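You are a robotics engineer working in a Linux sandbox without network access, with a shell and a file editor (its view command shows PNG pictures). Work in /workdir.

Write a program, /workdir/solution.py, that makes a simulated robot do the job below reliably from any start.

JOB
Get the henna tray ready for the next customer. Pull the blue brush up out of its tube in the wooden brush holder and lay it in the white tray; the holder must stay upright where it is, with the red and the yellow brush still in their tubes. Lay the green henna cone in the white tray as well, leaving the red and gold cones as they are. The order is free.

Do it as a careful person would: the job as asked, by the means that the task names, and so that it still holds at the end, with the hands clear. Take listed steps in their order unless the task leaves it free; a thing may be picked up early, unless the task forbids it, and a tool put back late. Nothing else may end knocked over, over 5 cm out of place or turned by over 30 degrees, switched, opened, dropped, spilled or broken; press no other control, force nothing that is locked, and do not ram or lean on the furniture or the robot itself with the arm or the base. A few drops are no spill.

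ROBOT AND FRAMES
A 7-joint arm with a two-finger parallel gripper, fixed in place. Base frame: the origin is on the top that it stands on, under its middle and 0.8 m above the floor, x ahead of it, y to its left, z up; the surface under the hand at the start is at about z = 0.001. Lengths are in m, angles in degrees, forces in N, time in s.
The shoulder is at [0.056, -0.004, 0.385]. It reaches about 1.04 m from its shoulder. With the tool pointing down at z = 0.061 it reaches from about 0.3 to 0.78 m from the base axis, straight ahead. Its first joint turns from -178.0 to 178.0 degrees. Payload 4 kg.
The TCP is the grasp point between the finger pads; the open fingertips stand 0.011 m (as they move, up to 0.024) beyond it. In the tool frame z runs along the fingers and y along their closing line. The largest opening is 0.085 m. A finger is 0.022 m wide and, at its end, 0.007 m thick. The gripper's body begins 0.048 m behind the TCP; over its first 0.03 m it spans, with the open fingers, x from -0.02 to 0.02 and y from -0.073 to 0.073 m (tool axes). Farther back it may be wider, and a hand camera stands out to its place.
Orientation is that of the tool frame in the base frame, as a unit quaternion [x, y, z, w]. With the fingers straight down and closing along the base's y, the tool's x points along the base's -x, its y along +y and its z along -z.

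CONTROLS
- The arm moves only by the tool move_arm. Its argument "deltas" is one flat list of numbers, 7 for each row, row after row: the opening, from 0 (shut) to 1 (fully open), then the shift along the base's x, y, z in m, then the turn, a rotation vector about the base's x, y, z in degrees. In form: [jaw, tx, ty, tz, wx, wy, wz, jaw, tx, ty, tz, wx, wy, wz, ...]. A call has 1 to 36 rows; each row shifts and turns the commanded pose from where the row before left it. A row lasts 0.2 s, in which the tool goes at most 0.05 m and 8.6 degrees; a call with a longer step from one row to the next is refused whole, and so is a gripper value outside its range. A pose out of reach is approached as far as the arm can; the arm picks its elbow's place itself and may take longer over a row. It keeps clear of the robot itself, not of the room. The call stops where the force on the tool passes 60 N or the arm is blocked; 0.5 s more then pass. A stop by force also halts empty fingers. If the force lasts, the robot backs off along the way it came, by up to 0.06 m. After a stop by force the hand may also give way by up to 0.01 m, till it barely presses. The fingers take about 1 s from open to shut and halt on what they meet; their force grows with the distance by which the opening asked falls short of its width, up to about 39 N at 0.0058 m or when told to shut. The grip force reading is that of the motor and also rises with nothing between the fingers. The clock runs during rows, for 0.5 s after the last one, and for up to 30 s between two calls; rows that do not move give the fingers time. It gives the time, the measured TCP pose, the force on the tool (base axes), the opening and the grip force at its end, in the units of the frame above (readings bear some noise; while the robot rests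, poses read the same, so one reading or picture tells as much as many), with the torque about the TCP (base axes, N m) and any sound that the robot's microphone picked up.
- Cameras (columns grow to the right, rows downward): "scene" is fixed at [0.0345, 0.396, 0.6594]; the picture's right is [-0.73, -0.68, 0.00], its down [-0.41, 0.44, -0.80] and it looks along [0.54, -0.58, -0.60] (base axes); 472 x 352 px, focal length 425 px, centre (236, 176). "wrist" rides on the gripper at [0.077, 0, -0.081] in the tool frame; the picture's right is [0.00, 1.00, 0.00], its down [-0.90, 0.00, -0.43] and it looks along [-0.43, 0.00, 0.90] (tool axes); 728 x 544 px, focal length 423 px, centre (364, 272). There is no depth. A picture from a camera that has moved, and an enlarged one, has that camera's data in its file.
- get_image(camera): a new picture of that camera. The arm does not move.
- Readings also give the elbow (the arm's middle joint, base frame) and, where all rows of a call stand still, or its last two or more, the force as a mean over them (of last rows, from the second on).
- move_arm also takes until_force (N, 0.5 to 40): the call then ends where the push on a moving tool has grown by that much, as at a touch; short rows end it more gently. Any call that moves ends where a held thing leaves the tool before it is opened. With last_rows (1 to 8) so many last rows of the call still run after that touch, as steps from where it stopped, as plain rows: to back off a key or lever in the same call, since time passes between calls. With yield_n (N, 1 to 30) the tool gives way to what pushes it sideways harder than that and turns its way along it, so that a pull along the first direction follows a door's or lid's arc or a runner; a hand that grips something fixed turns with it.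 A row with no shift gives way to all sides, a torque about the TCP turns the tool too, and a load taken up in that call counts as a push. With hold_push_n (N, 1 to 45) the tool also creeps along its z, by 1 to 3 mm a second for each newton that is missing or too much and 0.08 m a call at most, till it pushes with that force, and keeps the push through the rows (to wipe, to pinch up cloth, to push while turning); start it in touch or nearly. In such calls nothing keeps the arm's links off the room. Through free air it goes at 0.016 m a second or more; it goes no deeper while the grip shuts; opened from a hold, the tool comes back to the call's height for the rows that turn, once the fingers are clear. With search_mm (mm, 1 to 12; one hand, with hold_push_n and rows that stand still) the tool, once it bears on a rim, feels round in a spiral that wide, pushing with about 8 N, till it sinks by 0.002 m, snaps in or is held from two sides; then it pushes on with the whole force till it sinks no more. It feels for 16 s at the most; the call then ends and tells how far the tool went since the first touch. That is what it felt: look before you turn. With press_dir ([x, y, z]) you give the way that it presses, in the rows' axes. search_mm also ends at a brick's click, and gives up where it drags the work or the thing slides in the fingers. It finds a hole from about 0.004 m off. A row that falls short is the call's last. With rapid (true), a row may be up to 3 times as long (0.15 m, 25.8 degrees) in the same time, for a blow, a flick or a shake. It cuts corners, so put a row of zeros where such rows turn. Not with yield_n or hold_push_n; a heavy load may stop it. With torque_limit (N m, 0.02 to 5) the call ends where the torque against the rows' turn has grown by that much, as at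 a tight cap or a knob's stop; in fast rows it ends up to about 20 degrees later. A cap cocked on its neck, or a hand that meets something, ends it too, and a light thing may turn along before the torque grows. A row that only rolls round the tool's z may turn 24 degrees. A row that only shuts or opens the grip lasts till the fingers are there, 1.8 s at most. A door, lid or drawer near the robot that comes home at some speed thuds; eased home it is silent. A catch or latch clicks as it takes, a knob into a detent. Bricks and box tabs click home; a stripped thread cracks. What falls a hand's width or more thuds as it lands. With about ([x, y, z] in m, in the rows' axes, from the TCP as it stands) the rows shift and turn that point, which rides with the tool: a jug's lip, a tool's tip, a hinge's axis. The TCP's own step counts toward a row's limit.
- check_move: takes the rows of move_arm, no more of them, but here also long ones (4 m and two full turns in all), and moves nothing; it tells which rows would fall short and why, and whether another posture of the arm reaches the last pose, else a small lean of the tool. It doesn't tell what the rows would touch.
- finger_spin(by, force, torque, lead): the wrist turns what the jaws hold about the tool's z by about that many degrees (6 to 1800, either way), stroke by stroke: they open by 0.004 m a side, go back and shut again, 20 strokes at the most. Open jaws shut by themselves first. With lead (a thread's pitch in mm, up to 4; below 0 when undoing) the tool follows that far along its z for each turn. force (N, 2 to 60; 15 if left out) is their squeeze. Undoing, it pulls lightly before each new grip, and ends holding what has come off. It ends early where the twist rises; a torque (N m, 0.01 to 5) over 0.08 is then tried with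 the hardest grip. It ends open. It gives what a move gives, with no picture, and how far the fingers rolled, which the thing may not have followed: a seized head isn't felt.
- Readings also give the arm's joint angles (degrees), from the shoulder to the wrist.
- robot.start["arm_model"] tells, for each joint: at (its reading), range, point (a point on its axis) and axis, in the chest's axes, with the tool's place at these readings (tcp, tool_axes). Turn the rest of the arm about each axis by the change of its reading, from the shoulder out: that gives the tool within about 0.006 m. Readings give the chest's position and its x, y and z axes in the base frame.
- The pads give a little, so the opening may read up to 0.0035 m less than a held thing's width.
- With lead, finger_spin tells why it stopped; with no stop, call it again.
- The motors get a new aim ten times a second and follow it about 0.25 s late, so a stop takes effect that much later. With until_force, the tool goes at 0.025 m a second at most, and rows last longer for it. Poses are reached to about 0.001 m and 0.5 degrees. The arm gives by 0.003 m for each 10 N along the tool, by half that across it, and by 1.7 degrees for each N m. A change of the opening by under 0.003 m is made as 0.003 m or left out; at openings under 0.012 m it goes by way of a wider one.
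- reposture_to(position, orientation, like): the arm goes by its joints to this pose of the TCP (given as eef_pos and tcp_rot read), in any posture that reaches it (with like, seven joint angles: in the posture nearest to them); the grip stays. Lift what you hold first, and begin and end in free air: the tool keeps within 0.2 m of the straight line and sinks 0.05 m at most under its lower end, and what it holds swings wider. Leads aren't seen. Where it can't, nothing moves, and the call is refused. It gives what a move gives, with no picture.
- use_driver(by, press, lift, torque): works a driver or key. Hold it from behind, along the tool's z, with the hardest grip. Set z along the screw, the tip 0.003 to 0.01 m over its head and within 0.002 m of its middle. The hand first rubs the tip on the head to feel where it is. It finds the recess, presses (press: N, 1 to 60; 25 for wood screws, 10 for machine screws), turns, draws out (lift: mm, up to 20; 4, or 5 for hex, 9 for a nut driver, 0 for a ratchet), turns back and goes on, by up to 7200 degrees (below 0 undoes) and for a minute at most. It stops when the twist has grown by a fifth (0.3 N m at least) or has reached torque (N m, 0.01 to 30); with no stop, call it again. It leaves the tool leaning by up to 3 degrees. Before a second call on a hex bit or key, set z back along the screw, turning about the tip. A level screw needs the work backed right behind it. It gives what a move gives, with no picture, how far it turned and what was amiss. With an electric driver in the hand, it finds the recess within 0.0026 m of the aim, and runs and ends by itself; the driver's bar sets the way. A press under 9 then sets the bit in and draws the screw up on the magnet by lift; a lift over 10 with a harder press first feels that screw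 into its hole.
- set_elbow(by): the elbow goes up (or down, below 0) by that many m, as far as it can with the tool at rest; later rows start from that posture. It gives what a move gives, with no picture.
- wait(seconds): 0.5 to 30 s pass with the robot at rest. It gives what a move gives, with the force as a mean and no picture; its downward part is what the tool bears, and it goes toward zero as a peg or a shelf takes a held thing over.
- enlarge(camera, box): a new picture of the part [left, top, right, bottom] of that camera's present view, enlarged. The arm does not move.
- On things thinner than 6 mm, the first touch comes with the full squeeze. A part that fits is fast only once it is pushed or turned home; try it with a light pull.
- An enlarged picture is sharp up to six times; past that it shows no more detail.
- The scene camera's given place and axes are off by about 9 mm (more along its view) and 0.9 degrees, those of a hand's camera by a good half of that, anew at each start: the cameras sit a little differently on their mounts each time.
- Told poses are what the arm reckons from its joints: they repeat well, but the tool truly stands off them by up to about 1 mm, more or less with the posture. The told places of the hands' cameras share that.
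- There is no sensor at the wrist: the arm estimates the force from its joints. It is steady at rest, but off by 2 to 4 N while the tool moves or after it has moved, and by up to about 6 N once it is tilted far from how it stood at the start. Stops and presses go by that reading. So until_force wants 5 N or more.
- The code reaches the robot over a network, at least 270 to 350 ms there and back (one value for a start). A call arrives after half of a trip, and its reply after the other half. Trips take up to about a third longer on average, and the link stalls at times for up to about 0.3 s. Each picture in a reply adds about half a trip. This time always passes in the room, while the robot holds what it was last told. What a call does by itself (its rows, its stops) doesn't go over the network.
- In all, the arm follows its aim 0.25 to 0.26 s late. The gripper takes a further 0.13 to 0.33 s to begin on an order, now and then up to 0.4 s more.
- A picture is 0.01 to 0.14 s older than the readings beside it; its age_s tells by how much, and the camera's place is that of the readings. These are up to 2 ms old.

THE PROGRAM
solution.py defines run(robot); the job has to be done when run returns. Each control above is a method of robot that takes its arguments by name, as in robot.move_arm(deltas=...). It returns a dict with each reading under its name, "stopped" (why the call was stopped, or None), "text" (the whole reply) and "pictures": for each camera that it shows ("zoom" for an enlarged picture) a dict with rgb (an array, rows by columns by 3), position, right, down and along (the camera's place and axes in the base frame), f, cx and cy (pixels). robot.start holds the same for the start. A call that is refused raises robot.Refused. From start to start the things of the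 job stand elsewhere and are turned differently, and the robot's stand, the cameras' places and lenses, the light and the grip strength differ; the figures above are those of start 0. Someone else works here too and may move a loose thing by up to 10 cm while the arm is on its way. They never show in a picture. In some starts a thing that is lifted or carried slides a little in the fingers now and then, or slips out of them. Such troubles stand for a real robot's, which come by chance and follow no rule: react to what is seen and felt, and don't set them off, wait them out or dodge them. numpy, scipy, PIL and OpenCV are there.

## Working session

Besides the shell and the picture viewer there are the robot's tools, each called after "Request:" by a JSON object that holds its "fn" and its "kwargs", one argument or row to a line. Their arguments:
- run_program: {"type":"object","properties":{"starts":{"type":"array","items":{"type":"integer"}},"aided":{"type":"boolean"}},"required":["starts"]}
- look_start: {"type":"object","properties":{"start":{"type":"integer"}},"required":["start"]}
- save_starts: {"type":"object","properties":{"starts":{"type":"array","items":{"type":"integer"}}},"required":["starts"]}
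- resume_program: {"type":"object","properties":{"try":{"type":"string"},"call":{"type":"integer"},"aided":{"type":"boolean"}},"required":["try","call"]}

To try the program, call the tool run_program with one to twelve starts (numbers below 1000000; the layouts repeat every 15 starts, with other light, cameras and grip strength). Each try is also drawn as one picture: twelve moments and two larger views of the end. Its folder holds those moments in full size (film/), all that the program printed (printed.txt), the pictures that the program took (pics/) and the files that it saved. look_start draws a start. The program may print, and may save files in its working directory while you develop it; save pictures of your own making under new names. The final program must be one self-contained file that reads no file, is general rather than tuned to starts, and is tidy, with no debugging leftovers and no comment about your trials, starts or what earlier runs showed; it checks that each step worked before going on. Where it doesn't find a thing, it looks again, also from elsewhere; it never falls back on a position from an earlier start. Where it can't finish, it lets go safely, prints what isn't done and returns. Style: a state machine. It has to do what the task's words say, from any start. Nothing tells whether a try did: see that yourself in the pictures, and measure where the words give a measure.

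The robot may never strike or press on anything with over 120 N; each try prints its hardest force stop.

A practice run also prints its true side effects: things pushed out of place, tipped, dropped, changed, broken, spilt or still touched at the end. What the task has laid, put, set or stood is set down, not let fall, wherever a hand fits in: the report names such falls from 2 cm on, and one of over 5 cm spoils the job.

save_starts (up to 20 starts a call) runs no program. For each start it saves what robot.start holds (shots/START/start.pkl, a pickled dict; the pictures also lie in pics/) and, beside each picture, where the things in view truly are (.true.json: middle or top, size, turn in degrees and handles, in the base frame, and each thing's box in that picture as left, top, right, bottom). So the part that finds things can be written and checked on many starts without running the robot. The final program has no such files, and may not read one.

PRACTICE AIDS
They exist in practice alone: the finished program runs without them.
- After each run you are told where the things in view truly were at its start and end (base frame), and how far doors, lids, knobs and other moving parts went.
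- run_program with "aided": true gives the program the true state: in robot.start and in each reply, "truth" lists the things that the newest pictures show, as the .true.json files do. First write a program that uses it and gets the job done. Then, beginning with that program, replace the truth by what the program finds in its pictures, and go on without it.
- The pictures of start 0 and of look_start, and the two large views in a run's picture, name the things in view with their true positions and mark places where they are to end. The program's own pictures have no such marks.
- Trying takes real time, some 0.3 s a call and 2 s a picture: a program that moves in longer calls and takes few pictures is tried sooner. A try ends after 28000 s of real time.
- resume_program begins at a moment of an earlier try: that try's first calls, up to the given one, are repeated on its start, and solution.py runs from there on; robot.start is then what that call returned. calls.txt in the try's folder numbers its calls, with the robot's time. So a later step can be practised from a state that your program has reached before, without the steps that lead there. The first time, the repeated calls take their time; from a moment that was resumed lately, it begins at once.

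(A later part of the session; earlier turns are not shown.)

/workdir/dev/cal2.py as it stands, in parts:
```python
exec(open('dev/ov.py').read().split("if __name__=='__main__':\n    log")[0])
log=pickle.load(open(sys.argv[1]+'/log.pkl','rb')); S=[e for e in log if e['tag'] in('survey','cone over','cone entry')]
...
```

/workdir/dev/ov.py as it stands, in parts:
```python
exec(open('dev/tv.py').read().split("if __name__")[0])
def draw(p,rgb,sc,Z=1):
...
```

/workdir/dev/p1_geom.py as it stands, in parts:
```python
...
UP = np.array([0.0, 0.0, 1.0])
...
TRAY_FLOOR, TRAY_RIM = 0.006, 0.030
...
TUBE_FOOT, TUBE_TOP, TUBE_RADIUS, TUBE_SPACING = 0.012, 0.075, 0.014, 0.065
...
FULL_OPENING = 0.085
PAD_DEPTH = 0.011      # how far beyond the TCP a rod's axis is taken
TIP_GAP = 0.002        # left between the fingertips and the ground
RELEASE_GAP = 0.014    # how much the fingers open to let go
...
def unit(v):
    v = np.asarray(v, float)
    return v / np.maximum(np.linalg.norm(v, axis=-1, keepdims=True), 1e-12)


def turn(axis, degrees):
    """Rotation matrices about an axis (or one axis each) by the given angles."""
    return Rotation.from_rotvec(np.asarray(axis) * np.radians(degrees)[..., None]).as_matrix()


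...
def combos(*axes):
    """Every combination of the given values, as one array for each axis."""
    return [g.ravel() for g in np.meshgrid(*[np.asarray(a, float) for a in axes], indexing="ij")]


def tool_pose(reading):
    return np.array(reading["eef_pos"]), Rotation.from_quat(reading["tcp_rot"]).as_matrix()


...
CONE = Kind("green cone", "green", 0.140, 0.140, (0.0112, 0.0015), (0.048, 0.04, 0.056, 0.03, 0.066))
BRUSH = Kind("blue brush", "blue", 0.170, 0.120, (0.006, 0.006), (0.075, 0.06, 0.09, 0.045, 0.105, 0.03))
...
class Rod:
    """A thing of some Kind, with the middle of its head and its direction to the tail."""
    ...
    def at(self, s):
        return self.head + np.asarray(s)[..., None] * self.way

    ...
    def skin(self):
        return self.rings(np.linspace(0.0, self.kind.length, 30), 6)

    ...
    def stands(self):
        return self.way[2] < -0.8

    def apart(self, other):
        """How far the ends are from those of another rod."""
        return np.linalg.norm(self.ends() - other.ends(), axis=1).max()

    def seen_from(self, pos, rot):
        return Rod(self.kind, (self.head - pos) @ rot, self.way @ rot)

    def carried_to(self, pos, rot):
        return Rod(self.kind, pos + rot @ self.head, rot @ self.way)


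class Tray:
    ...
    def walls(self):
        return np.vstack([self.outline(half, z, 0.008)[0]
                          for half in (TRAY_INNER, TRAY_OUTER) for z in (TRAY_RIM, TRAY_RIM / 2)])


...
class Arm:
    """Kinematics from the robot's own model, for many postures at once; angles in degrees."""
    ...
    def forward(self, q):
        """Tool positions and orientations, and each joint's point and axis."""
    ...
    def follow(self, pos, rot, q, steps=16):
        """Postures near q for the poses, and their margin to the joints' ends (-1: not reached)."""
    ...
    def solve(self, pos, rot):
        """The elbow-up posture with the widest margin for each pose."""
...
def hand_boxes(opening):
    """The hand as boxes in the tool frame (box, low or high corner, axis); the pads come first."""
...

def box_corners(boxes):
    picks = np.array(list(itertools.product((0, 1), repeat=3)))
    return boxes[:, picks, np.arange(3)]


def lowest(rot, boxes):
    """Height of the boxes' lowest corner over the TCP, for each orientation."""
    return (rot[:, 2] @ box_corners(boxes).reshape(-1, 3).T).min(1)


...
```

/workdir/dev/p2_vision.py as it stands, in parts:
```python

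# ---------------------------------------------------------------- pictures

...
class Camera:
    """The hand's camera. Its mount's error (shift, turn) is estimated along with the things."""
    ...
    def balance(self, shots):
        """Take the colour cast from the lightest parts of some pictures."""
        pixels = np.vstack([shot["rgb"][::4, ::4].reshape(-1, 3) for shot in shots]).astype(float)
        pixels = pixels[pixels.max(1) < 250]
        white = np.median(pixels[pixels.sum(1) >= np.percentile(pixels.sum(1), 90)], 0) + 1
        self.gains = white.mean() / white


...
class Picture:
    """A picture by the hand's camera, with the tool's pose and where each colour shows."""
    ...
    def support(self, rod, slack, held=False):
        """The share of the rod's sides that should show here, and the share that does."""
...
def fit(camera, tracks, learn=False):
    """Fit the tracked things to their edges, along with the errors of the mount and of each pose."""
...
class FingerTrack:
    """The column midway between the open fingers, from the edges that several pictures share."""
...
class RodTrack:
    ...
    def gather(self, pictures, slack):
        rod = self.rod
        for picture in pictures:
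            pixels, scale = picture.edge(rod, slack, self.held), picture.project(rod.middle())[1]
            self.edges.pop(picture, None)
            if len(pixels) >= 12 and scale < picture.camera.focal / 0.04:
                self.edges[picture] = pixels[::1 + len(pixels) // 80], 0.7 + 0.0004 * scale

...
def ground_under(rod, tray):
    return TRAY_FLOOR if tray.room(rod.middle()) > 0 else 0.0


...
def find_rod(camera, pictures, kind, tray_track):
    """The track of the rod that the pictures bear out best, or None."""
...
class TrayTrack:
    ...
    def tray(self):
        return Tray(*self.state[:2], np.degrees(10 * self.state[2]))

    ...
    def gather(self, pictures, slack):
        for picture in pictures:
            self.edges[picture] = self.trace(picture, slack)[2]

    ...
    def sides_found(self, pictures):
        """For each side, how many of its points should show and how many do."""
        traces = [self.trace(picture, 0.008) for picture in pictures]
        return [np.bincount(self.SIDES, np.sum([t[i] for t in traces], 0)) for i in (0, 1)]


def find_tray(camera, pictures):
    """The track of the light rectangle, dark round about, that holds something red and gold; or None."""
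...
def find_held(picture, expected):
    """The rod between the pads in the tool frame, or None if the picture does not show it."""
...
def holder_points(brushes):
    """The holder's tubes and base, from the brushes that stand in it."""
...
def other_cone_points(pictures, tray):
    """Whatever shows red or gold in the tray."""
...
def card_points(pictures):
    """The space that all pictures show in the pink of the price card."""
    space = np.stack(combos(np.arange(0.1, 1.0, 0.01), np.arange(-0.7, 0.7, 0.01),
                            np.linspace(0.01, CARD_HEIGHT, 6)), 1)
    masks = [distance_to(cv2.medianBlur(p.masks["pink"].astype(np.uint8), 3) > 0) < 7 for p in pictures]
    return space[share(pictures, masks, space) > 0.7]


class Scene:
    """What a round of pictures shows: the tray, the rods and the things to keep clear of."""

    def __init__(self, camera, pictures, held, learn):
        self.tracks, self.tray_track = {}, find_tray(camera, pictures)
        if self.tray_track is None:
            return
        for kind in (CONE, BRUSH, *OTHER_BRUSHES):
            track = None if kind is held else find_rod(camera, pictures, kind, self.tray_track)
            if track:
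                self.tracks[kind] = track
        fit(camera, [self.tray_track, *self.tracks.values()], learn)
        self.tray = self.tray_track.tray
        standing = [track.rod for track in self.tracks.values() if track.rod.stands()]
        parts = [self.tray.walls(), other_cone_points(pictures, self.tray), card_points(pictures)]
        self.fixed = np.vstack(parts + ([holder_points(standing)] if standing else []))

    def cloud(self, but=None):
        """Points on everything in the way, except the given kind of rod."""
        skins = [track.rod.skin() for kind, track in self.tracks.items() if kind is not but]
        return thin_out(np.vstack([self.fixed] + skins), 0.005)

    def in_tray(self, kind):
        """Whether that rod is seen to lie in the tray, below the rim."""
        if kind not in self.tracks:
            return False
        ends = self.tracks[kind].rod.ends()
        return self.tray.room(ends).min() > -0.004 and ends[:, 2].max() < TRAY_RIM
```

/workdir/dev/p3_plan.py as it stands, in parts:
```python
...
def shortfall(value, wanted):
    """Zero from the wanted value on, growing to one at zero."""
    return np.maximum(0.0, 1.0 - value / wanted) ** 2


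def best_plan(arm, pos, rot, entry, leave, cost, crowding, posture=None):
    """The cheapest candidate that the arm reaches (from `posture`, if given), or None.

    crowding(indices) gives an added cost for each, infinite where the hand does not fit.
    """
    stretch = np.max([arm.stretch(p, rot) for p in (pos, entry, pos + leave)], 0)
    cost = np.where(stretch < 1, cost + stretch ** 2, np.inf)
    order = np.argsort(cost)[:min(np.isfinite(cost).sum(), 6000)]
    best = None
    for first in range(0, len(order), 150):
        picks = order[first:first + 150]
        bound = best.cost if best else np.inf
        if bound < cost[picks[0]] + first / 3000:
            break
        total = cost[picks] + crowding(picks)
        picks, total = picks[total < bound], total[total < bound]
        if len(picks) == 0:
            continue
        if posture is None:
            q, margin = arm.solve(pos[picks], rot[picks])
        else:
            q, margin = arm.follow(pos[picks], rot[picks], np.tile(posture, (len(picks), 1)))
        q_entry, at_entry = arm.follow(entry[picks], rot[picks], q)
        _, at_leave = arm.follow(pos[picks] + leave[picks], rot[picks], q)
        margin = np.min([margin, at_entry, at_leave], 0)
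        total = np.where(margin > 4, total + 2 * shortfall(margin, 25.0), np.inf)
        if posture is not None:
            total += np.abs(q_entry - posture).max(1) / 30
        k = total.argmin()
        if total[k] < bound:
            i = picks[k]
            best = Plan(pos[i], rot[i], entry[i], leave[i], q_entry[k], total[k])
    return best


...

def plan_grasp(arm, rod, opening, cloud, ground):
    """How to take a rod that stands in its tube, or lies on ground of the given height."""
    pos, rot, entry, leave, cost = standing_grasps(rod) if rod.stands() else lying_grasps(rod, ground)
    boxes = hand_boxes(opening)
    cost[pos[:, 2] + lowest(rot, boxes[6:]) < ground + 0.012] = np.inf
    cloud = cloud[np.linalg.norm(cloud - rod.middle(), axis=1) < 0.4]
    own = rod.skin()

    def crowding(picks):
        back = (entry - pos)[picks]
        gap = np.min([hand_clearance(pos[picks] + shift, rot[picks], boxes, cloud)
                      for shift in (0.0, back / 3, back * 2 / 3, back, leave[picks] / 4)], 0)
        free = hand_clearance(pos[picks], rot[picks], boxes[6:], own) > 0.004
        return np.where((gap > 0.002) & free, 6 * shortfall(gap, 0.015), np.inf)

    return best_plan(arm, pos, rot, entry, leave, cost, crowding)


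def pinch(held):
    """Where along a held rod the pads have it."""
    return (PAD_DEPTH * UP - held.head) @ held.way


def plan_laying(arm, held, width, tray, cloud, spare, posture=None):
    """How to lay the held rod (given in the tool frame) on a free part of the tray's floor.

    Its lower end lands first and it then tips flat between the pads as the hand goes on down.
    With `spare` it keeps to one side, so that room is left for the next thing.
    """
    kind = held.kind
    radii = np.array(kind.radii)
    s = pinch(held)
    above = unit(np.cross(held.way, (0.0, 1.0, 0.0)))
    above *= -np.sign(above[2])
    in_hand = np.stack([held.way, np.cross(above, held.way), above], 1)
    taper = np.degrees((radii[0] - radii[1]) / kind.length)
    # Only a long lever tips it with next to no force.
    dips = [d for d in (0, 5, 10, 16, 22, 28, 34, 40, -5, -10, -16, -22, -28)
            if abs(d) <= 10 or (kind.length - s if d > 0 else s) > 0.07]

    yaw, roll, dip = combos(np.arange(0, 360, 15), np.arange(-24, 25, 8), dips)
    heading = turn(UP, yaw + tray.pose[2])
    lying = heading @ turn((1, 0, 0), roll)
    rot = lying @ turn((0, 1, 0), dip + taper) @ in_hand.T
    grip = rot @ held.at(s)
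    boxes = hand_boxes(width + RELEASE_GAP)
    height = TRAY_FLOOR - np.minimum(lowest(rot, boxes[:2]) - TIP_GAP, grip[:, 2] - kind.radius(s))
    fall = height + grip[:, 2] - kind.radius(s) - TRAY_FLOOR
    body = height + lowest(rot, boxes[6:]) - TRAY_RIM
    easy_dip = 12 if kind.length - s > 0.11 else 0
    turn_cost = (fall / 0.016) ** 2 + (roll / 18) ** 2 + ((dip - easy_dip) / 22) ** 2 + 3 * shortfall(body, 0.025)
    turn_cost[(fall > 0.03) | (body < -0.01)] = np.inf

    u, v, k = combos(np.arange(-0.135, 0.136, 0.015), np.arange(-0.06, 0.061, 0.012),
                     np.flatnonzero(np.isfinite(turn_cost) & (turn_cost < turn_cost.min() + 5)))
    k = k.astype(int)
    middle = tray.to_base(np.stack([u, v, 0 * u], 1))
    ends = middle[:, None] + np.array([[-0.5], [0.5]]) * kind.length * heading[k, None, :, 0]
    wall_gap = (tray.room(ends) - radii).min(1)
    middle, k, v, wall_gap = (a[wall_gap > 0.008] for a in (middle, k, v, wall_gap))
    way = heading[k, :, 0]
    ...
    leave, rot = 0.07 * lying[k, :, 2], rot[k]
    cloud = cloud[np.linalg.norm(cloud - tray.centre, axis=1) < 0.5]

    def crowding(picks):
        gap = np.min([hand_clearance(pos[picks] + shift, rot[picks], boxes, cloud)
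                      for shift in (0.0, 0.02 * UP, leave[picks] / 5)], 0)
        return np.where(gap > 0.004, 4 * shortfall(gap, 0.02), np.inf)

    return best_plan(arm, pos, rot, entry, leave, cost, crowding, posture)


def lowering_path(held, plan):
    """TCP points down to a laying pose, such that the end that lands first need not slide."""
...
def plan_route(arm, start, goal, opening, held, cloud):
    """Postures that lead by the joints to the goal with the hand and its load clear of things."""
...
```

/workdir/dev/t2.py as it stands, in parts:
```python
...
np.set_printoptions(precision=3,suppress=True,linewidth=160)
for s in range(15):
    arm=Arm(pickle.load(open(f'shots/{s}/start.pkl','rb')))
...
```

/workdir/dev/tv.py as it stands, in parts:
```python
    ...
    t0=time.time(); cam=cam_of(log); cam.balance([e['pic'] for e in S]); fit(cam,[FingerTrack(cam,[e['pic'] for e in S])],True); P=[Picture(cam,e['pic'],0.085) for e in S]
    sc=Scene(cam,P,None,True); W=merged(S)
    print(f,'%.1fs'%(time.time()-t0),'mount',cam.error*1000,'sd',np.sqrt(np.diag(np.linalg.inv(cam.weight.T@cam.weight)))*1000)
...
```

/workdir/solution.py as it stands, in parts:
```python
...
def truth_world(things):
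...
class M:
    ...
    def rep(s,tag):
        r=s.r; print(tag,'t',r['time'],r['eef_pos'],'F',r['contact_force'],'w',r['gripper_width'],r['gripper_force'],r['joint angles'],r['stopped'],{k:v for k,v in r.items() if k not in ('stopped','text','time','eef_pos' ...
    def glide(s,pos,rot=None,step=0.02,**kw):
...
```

```bash
cd /workdir; python - <<'EOF'
s=open('dev/p3_plan.py').read()
s=s.replace('''def best_plan(arm, pos, rot, entry, leave, cost, crowding, posture=None):
    """The cheapest candidate that the arm reaches (from `posture`, if given), or None.
''','''def best_plan(arm, posture, pos, rot, entry, leave, cost, crowding):
    """The cheapest candidate that the arm reaches, with a liking for short ways from `posture`; or None.
''')
s=s.replace('''        if posture is None:
            q, margin = arm.solve(pos[picks], rot[picks])
        else:
            q, margin = arm.follow(pos[picks], rot[picks], np.tile(posture, (len(picks), 1)))
''','''        q, margin = arm.solve(pos[picks], rot[picks])
''')
s=s.replace('''        if posture is not None:
            total += np.abs(q_entry - posture).max(1) / 30
''','''        total += np.abs(q_entry - posture).max(1) / 300
''')
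s=s.replace("def plan_grasp(arm, rod, opening, cloud, ground):","def plan_grasp(arm, posture, rod, opening, cloud, ground):")
s=s.replace("return best_plan(arm, pos, rot, entry, leave, cost, crowding)","return best_plan(arm, posture, pos, rot, entry, leave, cost, crowding)")
s=s.replace("return best_plan(arm, pos, rot, entry, leave, cost, crowding, posture)","return best_plan(arm, posture, pos, rot, entry, leave, cost, crowding)")
s=s.replace("def plan_laying(arm, held, width, tray, cloud, spare, posture=None):","def plan_laying(arm, posture, held, width, tray, cloud, spare):")
s=s.replace('''def pinch(held):
    """Where along a held rod the pads have it."""
    return (PAD_DEPTH * UP - held.head) @ held.way


''','')
open('dev/p3_plan.py','w').write(s)
s=open('dev/p1_geom.py').read()
s=s.replace('''def box_corners(''','''def pinch(held):
    """Where along a rod, given in the tool frame, the pads have it."""
    return (PAD_DEPTH * UP - held.head) @ held.way


def box_corners(''')
s+='''

def foot_points():
    """Points on the robot's own foot."""
    angle, z = combos(np.radians(np.arange(0, 360, 8)), np.arange(0.0, 0.5, 0.02))
    radius = np.where(z < 0.11, 0.16, 0.07)
    return np.stack([0.03 + radius * np.cos(angle), radius * np.sin(angle), z], 1)
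'''
open('dev/p1_geom.py','w').write(s)
s=open('dev/p2_vision.py').read()
old=s[s.index("class Scene:"):s.index("    def cloud(self")]
new='''class Scene:
    """What a round of pictures shows: the tray, the rods and the things to keep clear of."""

    def __init__(self, camera, pictures, tray_track, kinds, learn):
        found = {kind: find_rod(camera, pictures, kind, tray_track) for kind in kinds}
        self.tracks = {kind: track for kind, track in found.items() if track}
        fit(camera, [tray_track, *self.tracks.values()], learn)
        self.tray_track, self.tray = tray_track, tray_track.tray
        due, found = tray_track.sides_found(pictures)
        self.plain_sides = found > 0.8 * due
        standing = [track.rod for track in self.tracks.values() if track.rod.stands()]
        parts = [foot_points(), self.tray.walls(), other_cone_points(pictures, self.tray), card_points(pictures)]
        self.fixed = np.vstack(parts + ([holder_points(standing)] if standing else []))

'''
s=s.replace(old,new)
s+='''
    def tray_stays(self, picture):
        """Whether a later picture shows the tray's sides where they were."""
        due, found = self.tray_track.sides_found([picture])
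        return not np.any(self.plain_sides & (due >= 5) & (found < 0.25 * due))
'''
open('dev/p2_vision.py','w').write(s)
s=open('dev/tv.py').read().replace("sc=Scene(cam,P,None,True)","sc=Scene(cam,P,find_tray(cam,P),(CONE,BRUSH,*OTHER_BRUSHES),True)"); open('dev/tv.py','w').write(s)
s=open('dev/ov.py').read().replace("sc=Scene(cam,P,None,True)","sc=Scene(cam,P,find_tray(cam,P),(CONE,BRUSH,*OTHER_BRUSHES),True)"); open('dev/ov.py','w').write(s)
s=open('dev/t2.py').read().replace("plan_grasp(arm,","plan_grasp(arm,Q0,").replace("plan_laying(arm,","plan_laying(arm,g.posture,").replace("for s in range(15):","Q0=np.array([12,10,-16,87,-1,71,28.])\nfor s in range(15):"); open('dev/t2.py','w').write(s)
EOF
cat > dev/p4_job.py <<'EOF'


# ---------------------------------------------------------------- moving

class Trouble(Exception):
    """A step did not work; the message tells what was seen or felt."""


class Hand:
    """Moves the arm, and keeps its last reading and what it holds."""

    def __init__(self, robot):
        self.robot, self.arm = robot, Arm(robot.start)
        self.jaw = 1.0
        self.load = None    # the held rod, in the tool frame
        self.note(robot.start)

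    def note(self, reading):
        """Take in a reading, and tell whether its move ran to the end."""
        self.pos, self.rot = tool_pose(reading)
        self.width, self.posture = reading["gripper_width"], np.array(reading["joint angles"])
        stopped = reading.get("stopped") or ""
        if self.load and (self.width < 0.002 or "left the tool" in stopped):
            name, self.load = self.load.kind.name, None
            raise Trouble(f"the {name} slipped out of the fingers")
        return not stopped

    def grip(self, opening):
        self.jaw = float(min(1.0, opening / FULL_OPENING))
        self.note(self.robot.move_arm(deltas=[self.jaw, 0, 0, 0, 0, 0, 0] * 2))

    def glide(self, poses, step=0.025, **options):
        """Go straight from pose to pose, and tell whether the way was free."""
        rows, pos, rot = [], self.pos, self.rot
        for next_pos, next_rot in poses:
            twist = Rotation.from_matrix(next_rot @ rot.T).as_rotvec(degrees=True)
            count = 1 + int(max(np.linalg.norm(next_pos - pos) / step, np.linalg.norm(twist) / 5))
            rows += [[self.jaw, *(next_pos - pos) / count, *twist / count]] * count
            pos, rot = next_pos, next_rot
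        return all(self.note(self.robot.move_arm(deltas=np.ravel(rows[i:i + 36]).tolist(), **options))
                   for i in range(0, len(rows), 36))

    def shift(self, by, **options):
        return self.glide([(self.pos + by, self.rot)], **options)

    def swing(self, posture):
        """Go by the joints to a posture; where that is refused, by rows along the same way."""
        count = 2 + int(np.abs(posture - self.posture).max() / 12)
        pos, rot, _, _ = self.arm.forward(np.linspace(self.posture, posture, count)[1:])
        try:
            reading = self.robot.reposture_to(position=pos[-1].tolist(), like=posture.tolist(),
                                              orientation=Rotation.from_matrix(rot[-1]).as_quat().tolist())
        except self.robot.Refused:
            return self.glide(zip(pos, rot))
        return self.note(reading)

    def travel(self, posture, cloud):
        """Go to a posture by a way that keeps clear of the cloud."""
        route = plan_route(self.arm, self.posture, posture, self.width, self.load, cloud)
        if route is None:
            raise Trouble("no free way was found")
        if not all(self.swing(stop) for stop in route):
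            raise Trouble("the arm was stopped on its way")

    def travel_to_entry(self, plan, cloud):
        """Go to a plan's entry, the last part straight along the plan's own direction."""
        before = plan.entry + 0.06 * unit(plan.entry - plan.pos)
        posture, margin = self.arm.follow(before[None], plan.rot[None], plan.posture[None])
        self.travel(posture[0] if margin[0] > 2 else plan.posture, cloud)
        if not self.glide([(plan.entry, plan.rot)], step=0.015):
            raise Trouble("the arm was stopped on its way")


# ---------------------------------------------------------------- the job

# Where the hand's camera looks from: its place, the spot on the table and the picture's heading.
VIEWS = [((0.61, -0.20, 0.57), (0.57, -0.17), 0), ((0.56, 0.04, 0.58), (0.47, 0.0), 35),
         ((0.48, 0.26, 0.56), (0.43, 0.14), 55)]
SPARE_VIEWS = [((0.40, 0.40, 0.52), (0.25, 0.35), 60), ((0.50, 0.0, 0.50), (0.25, 0.0), 0),
               ((0.66, 0.08, 0.50), (0.70, 0.05), 20), ((0.52, -0.35, 0.52), (0.50, -0.35), -20)]
MAX_TAKES = 6       # approaches to one thing
MAX_CARRIES = 5     # goes at laying it, for each time that it is taken
MAX_TROUBLES = 12


class Job:
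    """The state machine. Each state is a method that returns the next state, or None at the end.

    survey -> choose -> approach -> grasp -> lift -> carry -> lower -> release -> survey -> ... -> report
    A Trouble in any state leads through back_off to a new survey, or in the end to give_up.
    """

    def __init__(self, robot):
        self.robot, self.hand, self.camera = robot, Hand(robot), Camera(robot.start)
        self.scene = self.kind = self.plan = self.opening = None
        self.takes = {CONE: 0, BRUSH: 0}
        self.carries = self.troubles = 0
        self.unlaid = set()           # taken, and not set down by the hand since
        self.tray_doubted = False
        self.way_out = 0.05 * UP

    def run(self):
        state = self.survey
        while state:
            try:
                state = state()
            except Trouble as trouble:
                print(f"{state.__name__}: {trouble}")
                self.troubles += 1
                state = self.back_off if self.troubles < MAX_TROUBLES else self.give_up

    # What the states share

    def cloud(self, but=None):
        return self.scene.cloud(but) if self.scene else foot_points()

    def shoot(self):
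        return self.robot.get_image(camera="wrist")["pictures"]["wrist"]

    def picture(self, shot):
        return Picture(self.camera, shot, self.hand.width, self.hand.load)

    def shoot_from(self, place, spot, heading):
        hand, camera = self.hand, self.camera
        along = unit(np.subtract((*spot, 0.0), place))
        right = unit(np.cross(along, turn(UP, heading)[:, 0]))
        rot = np.stack([right, np.cross(along, right), along], 1) @ camera.given_axes.T
        hand.travel(hand.arm.solve((place - rot @ camera.given_place)[None], rot[None])[0][0], self.cloud())
        if not hand.load and hand.jaw < 1:
            hand.grip(FULL_OPENING)
        return self.shoot()

    def look_at_load(self):
        """Bring the held rod's place in the hand up to date; gives the picture."""
        shot = self.shoot()
        self.hand.load = find_held(self.picture(shot), self.hand.load) or self.hand.load
        return self.picture(shot)

    def load_ends(self):
        return self.hand.load.carried_to(self.hand.pos, self.hand.rot).ends()

    def done(self, kind):
        return self.scene.in_tray(kind) and kind not in self.unlaid

    # The states

    def survey(self):
        """Look at the table from above, and from further places while anything is missing."""
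        hand, camera, first = self.hand, self.camera, self.scene is None
        if first:
            hand.shift(max(0.0, 0.36 - hand.pos[2]) * UP, step=0.04)
        shots = [self.shoot_from(*view) for view in VIEWS[::1 if hand.pos[1] < 0.03 else -1]]
        if first:
            camera.balance(shots)
            fit(camera, [FingerTrack(camera, shots)], learn=True)
        kinds = [k for k in (CONE, BRUSH, *OTHER_BRUSHES) if not (hand.load and hand.load.kind is k)]
        for spare in (None, *SPARE_VIEWS):
            shots += [self.shoot_from(*spare)] if spare else []
            pictures = [self.picture(shot) for shot in shots]
            tray_track = find_tray(camera, pictures)
            if tray_track:
                self.scene = Scene(camera, pictures, tray_track, kinds, learn=self.scene is None)
                if len(self.scene.tracks) == len(kinds):
                    break
        if not tray_track:
            print("survey: the white tray was not found")
            return self.give_up
        return self.carry if hand.load else self.choose

    def choose(self):
        """Pick the next thing that is not yet laid in the tray and that the hand can get at."""
        for kind in (CONE, BRUSH):
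            if kind not in self.scene.tracks or self.done(kind) or self.takes[kind] >= MAX_TAKES:
                continue
            rod = self.scene.tracks[kind].rod
            ground = max(ground_under(rod, self.scene.tray), (rod.ends()[:, 2] - kind.radii).min() - 0.004)
            options = []
            for play, extra_cost in ((0.022, 0.0), (0.012, 1.5)):
                opening = 2 * kind.radii[0] + play
                plan = plan_grasp(self.hand.arm, self.hand.posture, rod, opening, self.cloud(kind), ground)
                options += [(plan.cost + extra_cost, opening, plan)] if plan else []
            if options:
                _, self.opening, self.plan = min(options)
                self.kind = kind
                self.takes[kind] += 1
                return self.approach
            print(f"choose: the hand cannot get at the {kind.name}")
        return self.report

    def approach(self):
        """Bring the open fingers round the thing in steps, looking after each that it is still there."""
        hand, plan, track = self.hand, self.plan, self.scene.tracks[self.kind]
        planned = track.rod
        s = pinch(planned.seen_from(plan.pos, plan.rot))
        hand.grip(self.opening)
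        hand.travel_to_entry(plan, self.cloud())
        self.way_out = plan.entry - plan.pos
        for part in (0.45, 0.0, None):
            picture = self.picture(self.shoot())
            track.gather([picture], 0.008)
            fit(self.camera, [track])
            due, shown = picture.support(track.rod, 0.002)
            if shown < 0.7 * due or track.rod.apart(planned) > 0.015:
                raise Trouble(f"the {self.kind.name} is not where it was seen before")
            if part is not None:
                aim = plan.pos + part * self.way_out + (track.rod.at(s) - planned.at(s)) * (1, 1, planned.stands())
                hand.glide([(aim, plan.rot)], step=0.005, until_force=8)
                if np.linalg.norm(hand.pos - aim) > 0.004:
                    raise Trouble(f"the hand stopped short of the {self.kind.name}")
        return self.grasp

    def grasp(self):
        hand, kind = self.hand, self.kind
        hand.grip(0.0)
        if not 0.004 < hand.width < 2 * kind.radii[0] + 0.004:
            width = hand.width
            hand.grip(self.opening)
            raise Trouble(f"the fingers shut to {1000 * width:.0f} mm, which does not fit the {kind.name}")
        hand.load = self.scene.tracks.pop(kind).rod.seen_from(hand.pos, hand.rot)
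        self.unlaid.add(kind)
        self.carries, self.tray_doubted = 0, False
        return self.lift

    def lift(self):
        """Raise the thing, a brush along its tube, and see that it has come clear."""
        hand = self.hand
        clear = TUBE_TOP + 0.015 if hand.load.carried_to(hand.pos, hand.rot).stands() else TRAY_RIM + 0.01
        if not hand.shift(self.plan.leave, step=0.005, until_force=14):
            hand.load = None
            hand.grip(self.opening)
            raise Trouble(f"the {self.kind.name} did not come free")
        self.way_out = 0.05 * UP
        self.look_at_load()
        lack = clear - self.load_ends()[:, 2].min()
        if lack > 0:
            hand.shift((lack + 0.01) * UP, step=0.01)
        return self.carry

    def carry(self):
        """Take the thing over a free part of the tray; plan anew if it has slid or the tray has moved."""
        hand, held = self.hand, self.hand.load
        self.carries += 1
        if self.carries > MAX_CARRIES:
            return self.give_up
        spare = self.kind is CONE and not self.done(BRUSH)
        self.plan = plan_laying(hand.arm, hand.posture, held, hand.width, self.scene.tray, self.cloud(), spare)
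        if self.plan is None:
            raise Trouble(f"no way was found to lay the {self.kind.name} in the tray")
        hand.travel_to_entry(self.plan, self.cloud())
        picture = self.look_at_load()
        if not self.tray_doubted and not self.scene.tray_stays(picture):
            self.tray_doubted = True
            raise Trouble("the tray's sides are not where they were seen before")
        if hand.load.apart(held) > 0.015 and self.carries < MAX_CARRIES:
            print(f"carry: the {self.kind.name} sits differently in the fingers")
            return self.carry
        return self.lower

    def lower(self):
        """Set the thing on the tray's floor, and see that it is down before letting go."""
        hand, plan = self.hand, self.plan
        hand.glide([(pos, plan.rot) for pos in lowering_path(hand.load, plan)[1:]], step=0.005, until_force=10)
        self.look_at_load()
        ends = self.load_ends()
        height = (ends[:, 2] - self.kind.radii).mean() - TRAY_FLOOR
        if height < 0.014 + 0.005 * self.carries and self.scene.tray.room(ends).min() > 0:
            return self.release
        print(f"lower: the {self.kind.name} is not down on the tray's floor")
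        hand.glide([(plan.entry + 0.02 * UP, plan.rot)], step=0.015)
        self.look_at_load()
        return self.carry

    def release(self):
        hand = self.hand
        hand.load = None
        hand.grip(hand.width + RELEASE_GAP)
        self.unlaid.discard(self.kind)
        hand.shift(self.plan.leave, step=0.012)
        return self.survey

    def back_off(self):
        way_out, self.way_out = self.way_out, 0.05 * UP
        if self.hand.pos[2] < 0.3:
            self.hand.shift(way_out, step=0.012)
        return self.survey

    def give_up(self):
        """Set down whatever is held, straight below, and take the hand away."""
        hand = self.hand
        if hand.load:
            hand.load = None
            room = hand.pos[2] + lowest(hand.rot[None], hand_boxes(hand.width))[0] - TRAY_FLOOR - TIP_GAP
            hand.shift(-room * UP, until_force=7)
            hand.grip(hand.width + RELEASE_GAP)
        hand.shift(max(0.0, 0.25 - hand.pos[2]) * UP)
        return self.report

    def report(self):
        """Tell what the last survey shows to be left undone."""
        scene = self.scene
        left = [f"the {kind.name} was not seen lying in the tray"
                for kind in (CONE, BRUSH) if not (scene and scene.in_tray(kind))]
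        left += [f"the {kind.name} was not seen standing in its tube"
                 for kind in OTHER_BRUSHES if scene and kind not in scene.tracks]
        print("Not done: " + "; ".join(left) if left else "Done: the green cone and the blue brush lie in the tray.")


def run(robot):
    Job(robot).run()
EOF
cat > dev/p0_head.py <<'EOF'
"""Lay the green henna cone and the blue brush in the white tray.

The hand's camera finds the things by their colours and outlines, a planner picks grasps and laying
places that the arm reaches with the hand clear of the rest, and the state machine in Job carries
them out, looking and feeling after each step. Lengths are in m, angles in degrees.
"""
EOF
cat > dev/p5_dev.py <<'EOF'


# ---- development logging
import pickle as _pickle, time as _time, traceback as _tb
np.set_printoptions(precision=4, suppress=True, linewidth=170)
def run(robot):
    out = open('dev.txt', 'w'); log = []; now = ['start']; last = [robot.start]
    def say(*a): print(*a, file=out, flush=True)
    class Spy:
        start, Refused = robot.start, robot.Refused
        def __getattr__(self, name):
            def call(**k):
                try: r = getattr(robot, name)(**k)
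                except robot.Refused as e:
                    say('  REFUSED', name, e, k.get('like')); print('REFUSED', name); raise
                if name == 'get_image':
                    p, R = tool_pose(last[0])
                    log.append(dict(tag=now[0], cam='wrist', pic=r['pictures']['wrist'], pos=p, rot=R, w=last[0]['gripper_width'], truth=r.get('truth'))); say('  pic', len(log) - 1, sorted(r) if len(log) == 1 else '')
                else:
                    last[0] = r
                    say('  ', name[:4], 't', r['time'], r['eef_pos'], 'F', r['contact_force'], 'w', r['gripper_width'], r['gripper_force'], np.round(r['joint angles']).astype(int), r['stopped'], [x for x in r if 'reach' in x])
                return r
            return call
    job = Job(Spy())
    def wrap(name):
        f = getattr(job, name)
        def g():
            now[0] = name; say('STATE', name); t = _time.process_time()
            try: return f()
            except Trouble as e: say('  TROUBLE', e); raise
            finally:
                if name == 'survey' and job.scene:
                    say('  tray', job.scene.tray.pose, 'mount', job.camera.error)
                    for k, tr in job.scene.tracks.items(): say('  ', k.name, tr.rod.ends().ravel())
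                if name in ('choose', 'carry') and job.plan: say('  plan', job.plan.pos, 'cost %.2f' % job.plan.cost, 'z', job.plan.rot[:, 2], job.opening)
                if job.hand.load: h = job.hand.load; say('  load s %.3f ang %.1f' % (pinch(h), np.degrees(np.arctan2(h.way[0], h.way[2]))), job.load_ends().ravel())
                say('  cpu %.1f' % (_time.process_time() - t))
        g.__name__ = name; setattr(job, name, g)
    for n in 'survey choose approach grasp lift carry lower release back_off give_up report'.split(): wrap(n)
    try: job.run()
    finally: _pickle.dump(log, open('log.pkl', 'wb'))
EOF
cat > dev/build.sh <<'EOF'
#!/bin/sh
cd /workdir/dev; cat p0_head.py p1_geom.py p2_vision.py p3_plan.py p4_job.py "$@" > ../solution.py; cd ..; python -m py_compile solution.py && wc solution.py; rm -rf __pycache__
EOF
chmod +x dev/build.sh; dev/build.sh p5_dev.py; python -m pyflakes solution.py 2>/dev/null; df -h /workdir | tail -1
cat > dev/t3.py <<'EOF'
import sys,time,json,pickle
for f in ('p1_geom','p2_vision','p3_plan','truthworld'): exec(open(f'dev/{f}.py').read())
Q0=np.array([12,10,-16,87,-1,71,28.])
for s in (0,1,2,5,7,14):
    arm=Arm(pickle.load(open(f'shots/{s}/start.pkl','rb')))
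    W=truth_world(json.load(open(f'shots/{s}/pics/000_scene.true.json'))['things'])
    g=plan_grasp(arm,Q0,W['cone'],0.044,W['cloud'],0.0); held=W['cone'].seen_from(g.pos,g.rot)
    l=plan_laying(arm,Q0,held,0.018,W['tray'],W['cloud'],True); cl=np.vstack([W['cloud'],held.carried_to(l.pos,l.rot).skin()])
    for kind,sv,angs,c in ((BRUSH,0.045,(-60,-25,-10,0,10,25,90,120),cl),(BRUSH,0.02,(0,25),cl),(CONE,0.04,(30,50,70,120,140,-50,-130),W['cloud']),(CONE,0.1,(90,130,160),W['cloud'])):
        out=[]
        for a in angs:
            way=np.array([np.sin(np.radians(a)),0,np.cos(np.radians(a))]); h=Rod(kind,PAD_DEPTH*UP-sv*way,way)
            l=plan_laying(arm,Q0,h,2*kind.radius(sv),W['tray'],c,kind is CONE); out.append(f'{a}:'+('--' if l is None else '%.1f'%l.cost))
        print(s,kind.colour,sv,*out,end=' | ')
    print()
EOF
time python dev/t3.py
```

```text
 1323  7652 63479 solution.py
/dev/vda        252G  1.7G   80G   3% /
0 blue 0.045 -60:1.9 -25:3.3 -10:9.0 0:-- 10:4.4 25:3.0 90:2.0 120:2.7 | 0 blue 0.02 0:-- 25:3.1 | 0 green 0.04 30:2.1 50:1.5 70:1.3 120:1.5 140:-- -50:2.0 -130:1.5 | 0 green 0.1 90:1.2 130:2.9 160:-- | 
1 blue 0.045 -60:0.8 -25:2.2 -10:6.5 0:-- 10:3.5 25:2.2 90:1.2 120:1.3 | 1 blue 0.02 0:-- 25:1.7 | 1 green 0.04 30:1.8 50:1.1 70:0.7 120:1.0 140:-- -50:1.0 -130:1.3 | 1 green 0.1 90:0.9 130:1.9 160:-- | 
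2 blue 0.045 -60:1.3 -25:2.5 -10:6.9 0:-- 10:3.2 25:1.8 90:1.7 120:2.0 | 2 blue 0.02 0:-- 25:1.4 | 2 green 0.04 30:1.6 50:0.9 70:0.7 120:1.2 140:-- -50:1.3 -130:1.1 | 2 green 0.1 90:1.2 130:2.1 160:-- | 
5 blue 0.045 -60:0.9 -25:2.5 -10:8.2 0:-- 10:3.7 25:2.5 90:1.2 120:1.4 | 5 blue 0.02 0:-- 25:2.6 | 5 green 0.04 30:2.1 50:1.1 70:0.6 120:1.1 140:-- -50:1.1 -130:1.4 | 5 green 0.1 90:0.9 130:2.0 160:-- | 
7 blue 0.045 -60:0.9 -25:2.8 -10:8.4 0:-- 10:4.2 25:2.8 90:0.9 120:1.3 | 7 blue 0.02 0:-- 25:3.2 | 7 green 0.04 30:2.3 50:1.3 70:0.6 120:1.2 140:-- -50:1.1 -130:1.6 | 7 green 0.1 90:0.9 130:2.1 160:-- | 
14 blue 0.045 -60:0.8 -25:3.2 -10:10.9 0:-- 10:7.7 25:3.6 90:0.7 120:1.3 | 14 blue 0.02 0:-- 25:4.9 | 14 green 0.04 30:3.1 50:1.6 70:0.7 120:1.0 140:-- -50:1.2 -130:1.8 | 14 green 0.1 90:0.7 130:2.3 160:-- | 
real	1m40.973s
user	1m51.745s
sys	0m0.510s
```

```bash
cd /workdir; python - <<'EOF'
s=open('dev/p3_plan.py').read()
s=s.replace('''    above *= -np.sign(above[2])
''','''    above *= 1 if above @ (0.3, 0.0, -1.0) > 0 else -1
''')
old=s[s.index("    # Only a long lever tips"):s.index("    heading = turn(UP, yaw + tray")]
new='''    yaw, roll, dip = combos(np.arange(0, 360, 15), np.arange(-24, 25, 8),
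                            (-34, -28, -22, -16, -10, -5, 0, 5, 10, 16, 22, 28, 34, 40, 48, 56))
'''
s=s.replace(old,new)
s=s.replace('''    turn_cost[(fall > 0.03) | (body < -0.01)] = np.inf
''','''    # Only a long lever tips it with next to no force.
    lever = np.where(dip > 0, kind.length - s, s)
    turn_cost += (np.abs(dip) > 10) * 12 * shortfall(lever, 0.08)
    turn_cost[(fall > 0.03) | (body < -0.01)] = np.inf
''')
open('dev/p3_plan.py','w').write(s)
s=open('dev/t3.py').read().replace("(0,1,2,5,7,14)","(0,14)"); open('dev/t3.py','w').write(s)
EOF
time python dev/t3.py; dev/build.sh p5_dev.py
```

```text
0 blue 0.045 -60:1.9 -25:3.3 -10:9.0 0:6.2 10:4.4 25:3.0 90:2.0 120:2.7 | 0 blue 0.02 0:6.3 25:3.1 | 0 green 0.04 30:2.1 50:1.5 70:1.3 120:1.5 140:5.9 -50:2.0 -130:1.5 | 0 green 0.1 90:1.2 130:2.9 160:8.9 | 
14 blue 0.045 -60:0.8 -25:3.2 -10:11.1 0:9.5 10:5.9 25:3.6 90:0.7 120:1.3 | 14 blue 0.02 0:9.4 25:4.4 | 14 green 0.04 30:3.1 50:1.6 70:0.7 120:1.0 140:5.4 -50:1.2 -130:1.8 | 14 green 0.1 90:0.7 130:2.3 160:9.4 | 
 1323  7661 63557 solution.py
real	0m26.495s
user	0m30.262s
sys	0m0.316s
```

Request:
{"fn": "run_program", "kwargs": {
  "starts": [15,19],
  "aided": true
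}}

```text
start 15: the program ran to its end; ended at 138 s after 59 calls; force stops 0; side effects: none; picture: runs/009_start15/film.png
truly, at the start (base frame, m): blue dye brush middle [0.484, 0.135, 0.097], turned -45.0 degrees; henna cone tray top [0.782, -0.168, 0.006], turned 78.0 degrees; henna cone middle [0.577, 0.017, 0.01], turned -63.0 degrees; red dye brush middle [0.438, 0.18, 0.097], turned -45.0 degrees; yellow dye brush middle [0.53, 0.089, 0.097], turned -45.0 degrees; brush stand middle [0.479, 0.129, 0.037], turned -45.0 degrees
truly, at the end (base frame, m): blue dye brush middle [0.827, -0.152, 0.011], turned 151.0 degrees; henna cone tray top [0.782, -0.168, 0.006], turned 78.0 degrees; henna cone middle [0.758, -0.133, 0.016], turned -11.0 degrees; red dye brush middle [0.438, 0.18, 0.097], turned -45.0 degrees; yellow dye brush middle [0.53, 0.089, 0.097], turned -45.0 degrees; brush stand middle [0.479, 0.129, 0.037], turned -45.0 degrees
Done: the green cone and the blue brush lie in the tray.

start 19: the program ran to its end; ended at 149 s after 62 calls; force stops 0; side effects: none; picture: runs/009_start19/film.png
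truly, at the start (base frame, m): blue dye brush middle [0.482, 0.137, 0.097], turned -45.0 degrees; henna cone tray top [0.668, -0.174, 0.006], turned -139.0 degrees; henna cone middle [0.589, 0.128, 0.01], turned -148.0 degrees; red dye brush middle [0.436, 0.183, 0.097], turned -45.0 degrees; yellow dye brush middle [0.528, 0.091, 0.097], turned -45.0 degrees; brush stand middle [0.477, 0.132, 0.037], turned -45.0 degrees; price stand middle [0.484, -0.356, 0.05], turned 135.0 degrees; henna cone tray middle [0.668, -0.174, 0.015], turned -139.0 degrees; henna cone middle [0.745, -0.105, 0.016], turned -140.0 degrees
truly, at the end (base frame, m): blue dye brush middle [0.611, -0.189, 0.011], turned -46.0 degrees; henna cone tray top [0.668, -0.174, 0.006], turned -139.0 degrees; henna cone middle [0.669, -0.217, 0.016], turned 131.0 degrees; red dye brush middle [0.436, 0.183, 0.097], turned -45.0 degrees; yellow dye brush middle [0.528, 0.091, 0.097], turned -45.0 degrees; brush stand middle [0.477, 0.132, 0.037], turned -45.0 degrees
Done: the green cone and the blue brush lie in the tray.
```

```bash
cd /workdir; cut -c1-190 runs/009_start15/dev.txt
```

```text
STATE survey
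   move t 1.4 [0.511, 0.0173, 0.3601] F [-0.1, 0.6, -0.1] w 0.0853 0.1 [-38  39 -70  87  37  81 145] None []
   repo t 8.5 [0.5682, -0.1948, 0.4656] F [0.6, 1.7, 0.0] w 0.0853 0.0 [-40  20 -18  76  -6  66  25] None []
  pic 0 ['pictures', 'stopped', 'taken', 'text', 'truth']
   repo t 11.0 [0.5158, 0.0139, 0.4798] F [0.4, -0.6, 0.2] w 0.0853 0.1 [-20  12 -18  82  -8  75  39] None []
  pic 1 
   repo t 14.0 [0.4503, 0.2112, 0.4631] F [1.6, 0.1, -0.1] w 0.0853 0.1 [ 10  10 -18  87   0  71  27] None []
  pic 2 
  tray [ 0.7853 -0.1692 78.3152] mount [-0.0002  0.0008  0.0074  0.0004 -0.0044  0.0025]
   green cone [ 0.6413  0.0482  0.013   0.5167 -0.0146  0.0016]
   blue brush [0.4915 0.1428 0.1801 0.4783 0.1217 0.0119]
   red brush [0.4441 0.1896 0.1796 0.4309 0.1725 0.011 ]
   yellow brush [0.5374 0.0959 0.1802 0.5232 0.0792 0.0116]
  cpu 6.2
STATE choose
  plan [0.6057 0.0302 0.0258] cost 0.42 z [-0. -0. -1.] 0.044399999999999995
  cpu 0.7
STATE approach
   move t 23.2 [0.4508, 0.2107, 0.4631] F [1.6, 0.0, -0.2] w 0.0445 0.0 [ 10  10 -18  87   0  71  27] None []
   repo t 26.6 [0.6057, 0.0309, 0.1764] F [1.2, 0.9, 0.9] w 0.0445 0.0 [ -4  46 -13  82  12  53  15] None []
   move t 28.6 [0.6059, 0.0302, 0.1158] F [-0.1, 0.9, 0.9] w 0.0445 0.0 [ -4  52 -12  85  13  45  14] None []
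  pic 3 
   move t 32.1 [0.6048, 0.0311, 0.0655] F [2.2, -0.7, 0.9] w 0.0445 0.1 [ -3  57 -10  85  14  39  13] None []
  pic 4 
   move t 35.5 [0.6046, 0.0311, 0.0254] F [-0.2, 0.4, 1.2] w 0.0445 0.0 [ -2  61 -10  84  14  36  13] None []
  pic 5 
  cpu 1.2
STATE grasp
   move t 38.8 [0.6047, 0.0312, 0.0261] F [-0.8, 0.3, 3.8] w 0.02 42.2 [ -2  61 -10  84  14  36  13] None []
  load s 0.039 ang -84.9 [ 0.6393  0.0488  0.0132  0.5151 -0.0147  0.001 ]
  cpu 0.0
STATE lift
   move t 42.2 [0.6047, 0.0303, 0.0853] F [0.1, 0.6, -0.9] w 0.02 41.6 [ -3  55 -11  85  14  42  14] None []
  pic 6 
  load s 0.039 ang -84.0 [ 0.639   0.0481  0.0769  0.5153 -0.0158  0.0625]
  cpu 0.6
STATE carry
   repo t 48.5 [0.7612, -0.1015, 0.1742] F [0.6, 0.4, -1.1] w 0.02 41.6 [-10  62  -7  48  10  63  81] None []
   move t 50.1 [0.7611, -0.1008, 0.1149] F [0.1, 1.2, -0.4] w 0.02 42.0 [-9 66 -6 50 11 57 80] None []
  pic 7 
  plan [ 0.7609 -0.1013  0.0345] cost 1.11 z [ 0.1287 -0.0624 -0.9897] 0.044399999999999995
  load s 0.038 ang -84.5 [ 0.7702 -0.0638  0.1036  0.7431 -0.2009  0.0959]
  cpu 1.4
STATE lower
   move t 56.2 [0.7608, -0.102, 0.0352] F [-0.2, 0.6, 0.4] w 0.02 41.8 [-10  73  -6  50  11  50  79] None []
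  pic 8 
  load s 0.039 ang -84.6 [ 0.77   -0.0643  0.025   0.7426 -0.2014  0.0164]
  cpu 0.5
STATE release
   move t 58.9 [0.7608, -0.1019, 0.0353] F [-0.3, 0.5, 0.7] w 0.0341 0.1 [-10  73  -6  50  11  50  79] None []
   move t 60.8 [0.7505, -0.0996, 0.1044] F [1.6, -0.8, 0.1] w 0.0341 0.2 [-10  65  -7  54  11  54  79] None []
  cpu 0.0
STATE survey
   repo t 64.7 [0.5681, -0.1944, 0.4652] F [1.6, -0.1, -0.3] w 0.0341 0.0 [-39  20 -16  77  -6  66  26] None []
   move t 66.7 [0.5683, -0.1943, 0.4651] F [1.6, -0.3, -0.3] w 0.0853 0.0 [-39  20 -16  77  -6  66  26] None []
  pic 9 
   repo t 69.0 [0.5149, 0.0132, 0.4804] F [1.3, -0.1, 0.7] w 0.0853 0.0 [-20  12 -17  82  -8  75  40] None []
  pic 10 
   repo t 72.0 [0.4511, 0.2104, 0.4631] F [0.7, 0.1, 0.7] w 0.0853 0.0 [ 11  10 -17  87   0  71  28] None []
  pic 11 
  tray [ 0.7842 -0.1691 78.3009] mount [-0.0002  0.0008  0.0074  0.0004 -0.0044  0.0025]
   green cone [ 0.7723 -0.0658  0.0174  0.7454 -0.2029  0.0076]
   blue brush [0.4908 0.1421 0.1807 0.4772 0.1238 0.0122]
   red brush [0.446  0.188  0.1789 0.4328 0.1625 0.0113]
   yellow brush [0.5367 0.0964 0.18   0.5226 0.0791 0.0114]
  cpu 6.4
STATE choose
  plan [0.4851 0.142  0.1458] cost 1.73 z [ 0.1869 -0.4313 -0.8826] 0.034
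  cpu 1.9
STATE approach
   move t 82.6 [0.4511, 0.2102, 0.4629] F [0.8, -0.2, 0.7] w 0.0343 0.0 [ 11  10 -17  87   0  71  28] None []
   repo t 85.6 [0.4607, 0.1983, 0.2605] F [1.3, -0.3, 0.7] w 0.0343 0.0 [41 34 -4 95 31 65 68] None []
   move t 87.6 [0.4719, 0.1718, 0.2076] F [-0.6, 0.8, -0.5] w 0.0343 0.1 [ 39  38  -2 101  35  56  65] None []
  pic 12 
   move t 90.7 [0.4803, 0.156, 0.1736] F [-0.7, 0.8, 0.9] w 0.0343 0.0 [ 38  41  -1 102  37  50  64] None []
  pic 13 
   move t 93.6 [0.4852, 0.1424, 0.1467] F [-0.1, 0.6, 1.4] w 0.0343 0.1 [ 37  44   0 104  39  46  62] None []
  pic 14 
  cpu 1.2
STATE grasp
   move t 96.5 [0.4852, 0.1427, 0.147] F [-0.1, 0.5, 1.5] w 0.0109 41.1 [ 37  44   0 104  39  46  62] None []
  load s 0.044 ang 26.5 [0.4916 0.142  0.1808 0.4751 0.1269 0.0122]
  cpu 0.0
STATE lift
   move t 100.9 [0.4887, 0.1484, 0.2348] F [1.3, -0.8, -2.1] w 0.0109 41.3 [ 35  35  -3 100  35  58  70] None []
  pic 15 
   move t 103.2 [0.489, 0.1477, 0.2528] F [0.2, 0.1, -1.5] w 0.0109 41.5 [35 34 -3 98 34 60 71] None []
  load s 0.026 ang 26.5 [0.4942 0.1439 0.2688 0.4781 0.1294 0.1001]
  cpu 0.7
STATE carry
   repo t 105.7 [0.4894, 0.1471, 0.3726] F [0.2, 0.1, -1.2] w 0.0109 41.5 [33 25 -6 88 30 77 82] None []
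   repo t 109.8 [0.7988, -0.1897, 0.2068] F [1.8, 1.2, 1.2] w 0.0109 42.0 [-30  73 -10  27 -27  75 100] None []
   move t 111.6 [0.7978, -0.1901, 0.1473] F [1.1, -0.2, 1.1] w 0.0109 41.8 [-31  77 -11  29 -27  70 103] None []
  pic 16 
  plan [ 0.7984 -0.1898  0.0362] cost 2.96 z [ 0.3595  0.4685 -0.807 ] 0.034
  load s 0.026 ang 23.6 [ 0.7897 -0.2046  0.1503  0.8665 -0.0797  0.0643]
  cpu 1.2
STATE lower
   move t 120.3 [0.7987, -0.1894, 0.035] F [1.3, 0.0, 3.0] w 0.0109 41.8 [-30  88 -12  25 -27  65 107] None []
  pic 17 
  load s 0.031 ang 36.5 [ 0.7878 -0.2104  0.0344  0.8676 -0.0695 -0.0173]
  cpu 0.6
STATE release
   move t 123.0 [0.799, -0.1891, 0.0355] F [0.9, 0.6, 1.9] w 0.0247 0.0 [-30  88 -12  24 -27  65 107] None []
   move t 125.0 [0.7898, -0.1855, 0.105] F [1.2, -0.6, 0.2] w 0.0247 0.1 [-31  78 -12  34 -26  64 106] None []
  cpu 0.0
STATE survey
   repo t 130.1 [0.5684, -0.1944, 0.4653] F [2.2, 0.1, -0.4] w 0.0247 0.0 [-39  20 -16  77  -7  66  26] None []
   move t 132.3 [0.5685, -0.1944, 0.4652] F [2.2, 0.2, -0.3] w 0.0853 0.0 [-39  20 -16  77  -7  66  26] None []
  pic 18 
   repo t 134.6 [0.5156, 0.0136, 0.48] F [1.1, -1.2, -0.1] w 0.0853 0.0 [-20  12 -17  83  -8  75  40] None []
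  pic 19 
   repo t 137.7 [0.4506, 0.2104, 0.4632] F [0.6, -1.3, -0.4] w 0.0853 0.0 [ 12  10 -16  87  -1  71  28] None []
  pic 20 
  tray [ 0.7843 -0.1685 78.2891] mount [-0.0002  0.0008  0.0074  0.0004 -0.0044  0.0025]
   green cone [ 0.7723 -0.0655  0.017   0.7455 -0.2025  0.0072]
   blue brush [ 0.7901 -0.2265  0.0128  0.8691 -0.076   0.012 ]
   red brush [0.4459 0.1879 0.1786 0.4318 0.1602 0.0114]
   yellow brush [0.5366 0.0965 0.1803 0.5225 0.0799 0.0117]
  cpu 4.4
STATE choose
  plan [ 0.7984 -0.1898  0.0362] cost 2.96 z [ 0.3595  0.4685 -0.807 ] 0.034
  cpu 0.0
STATE report
  cpu 0.0
```

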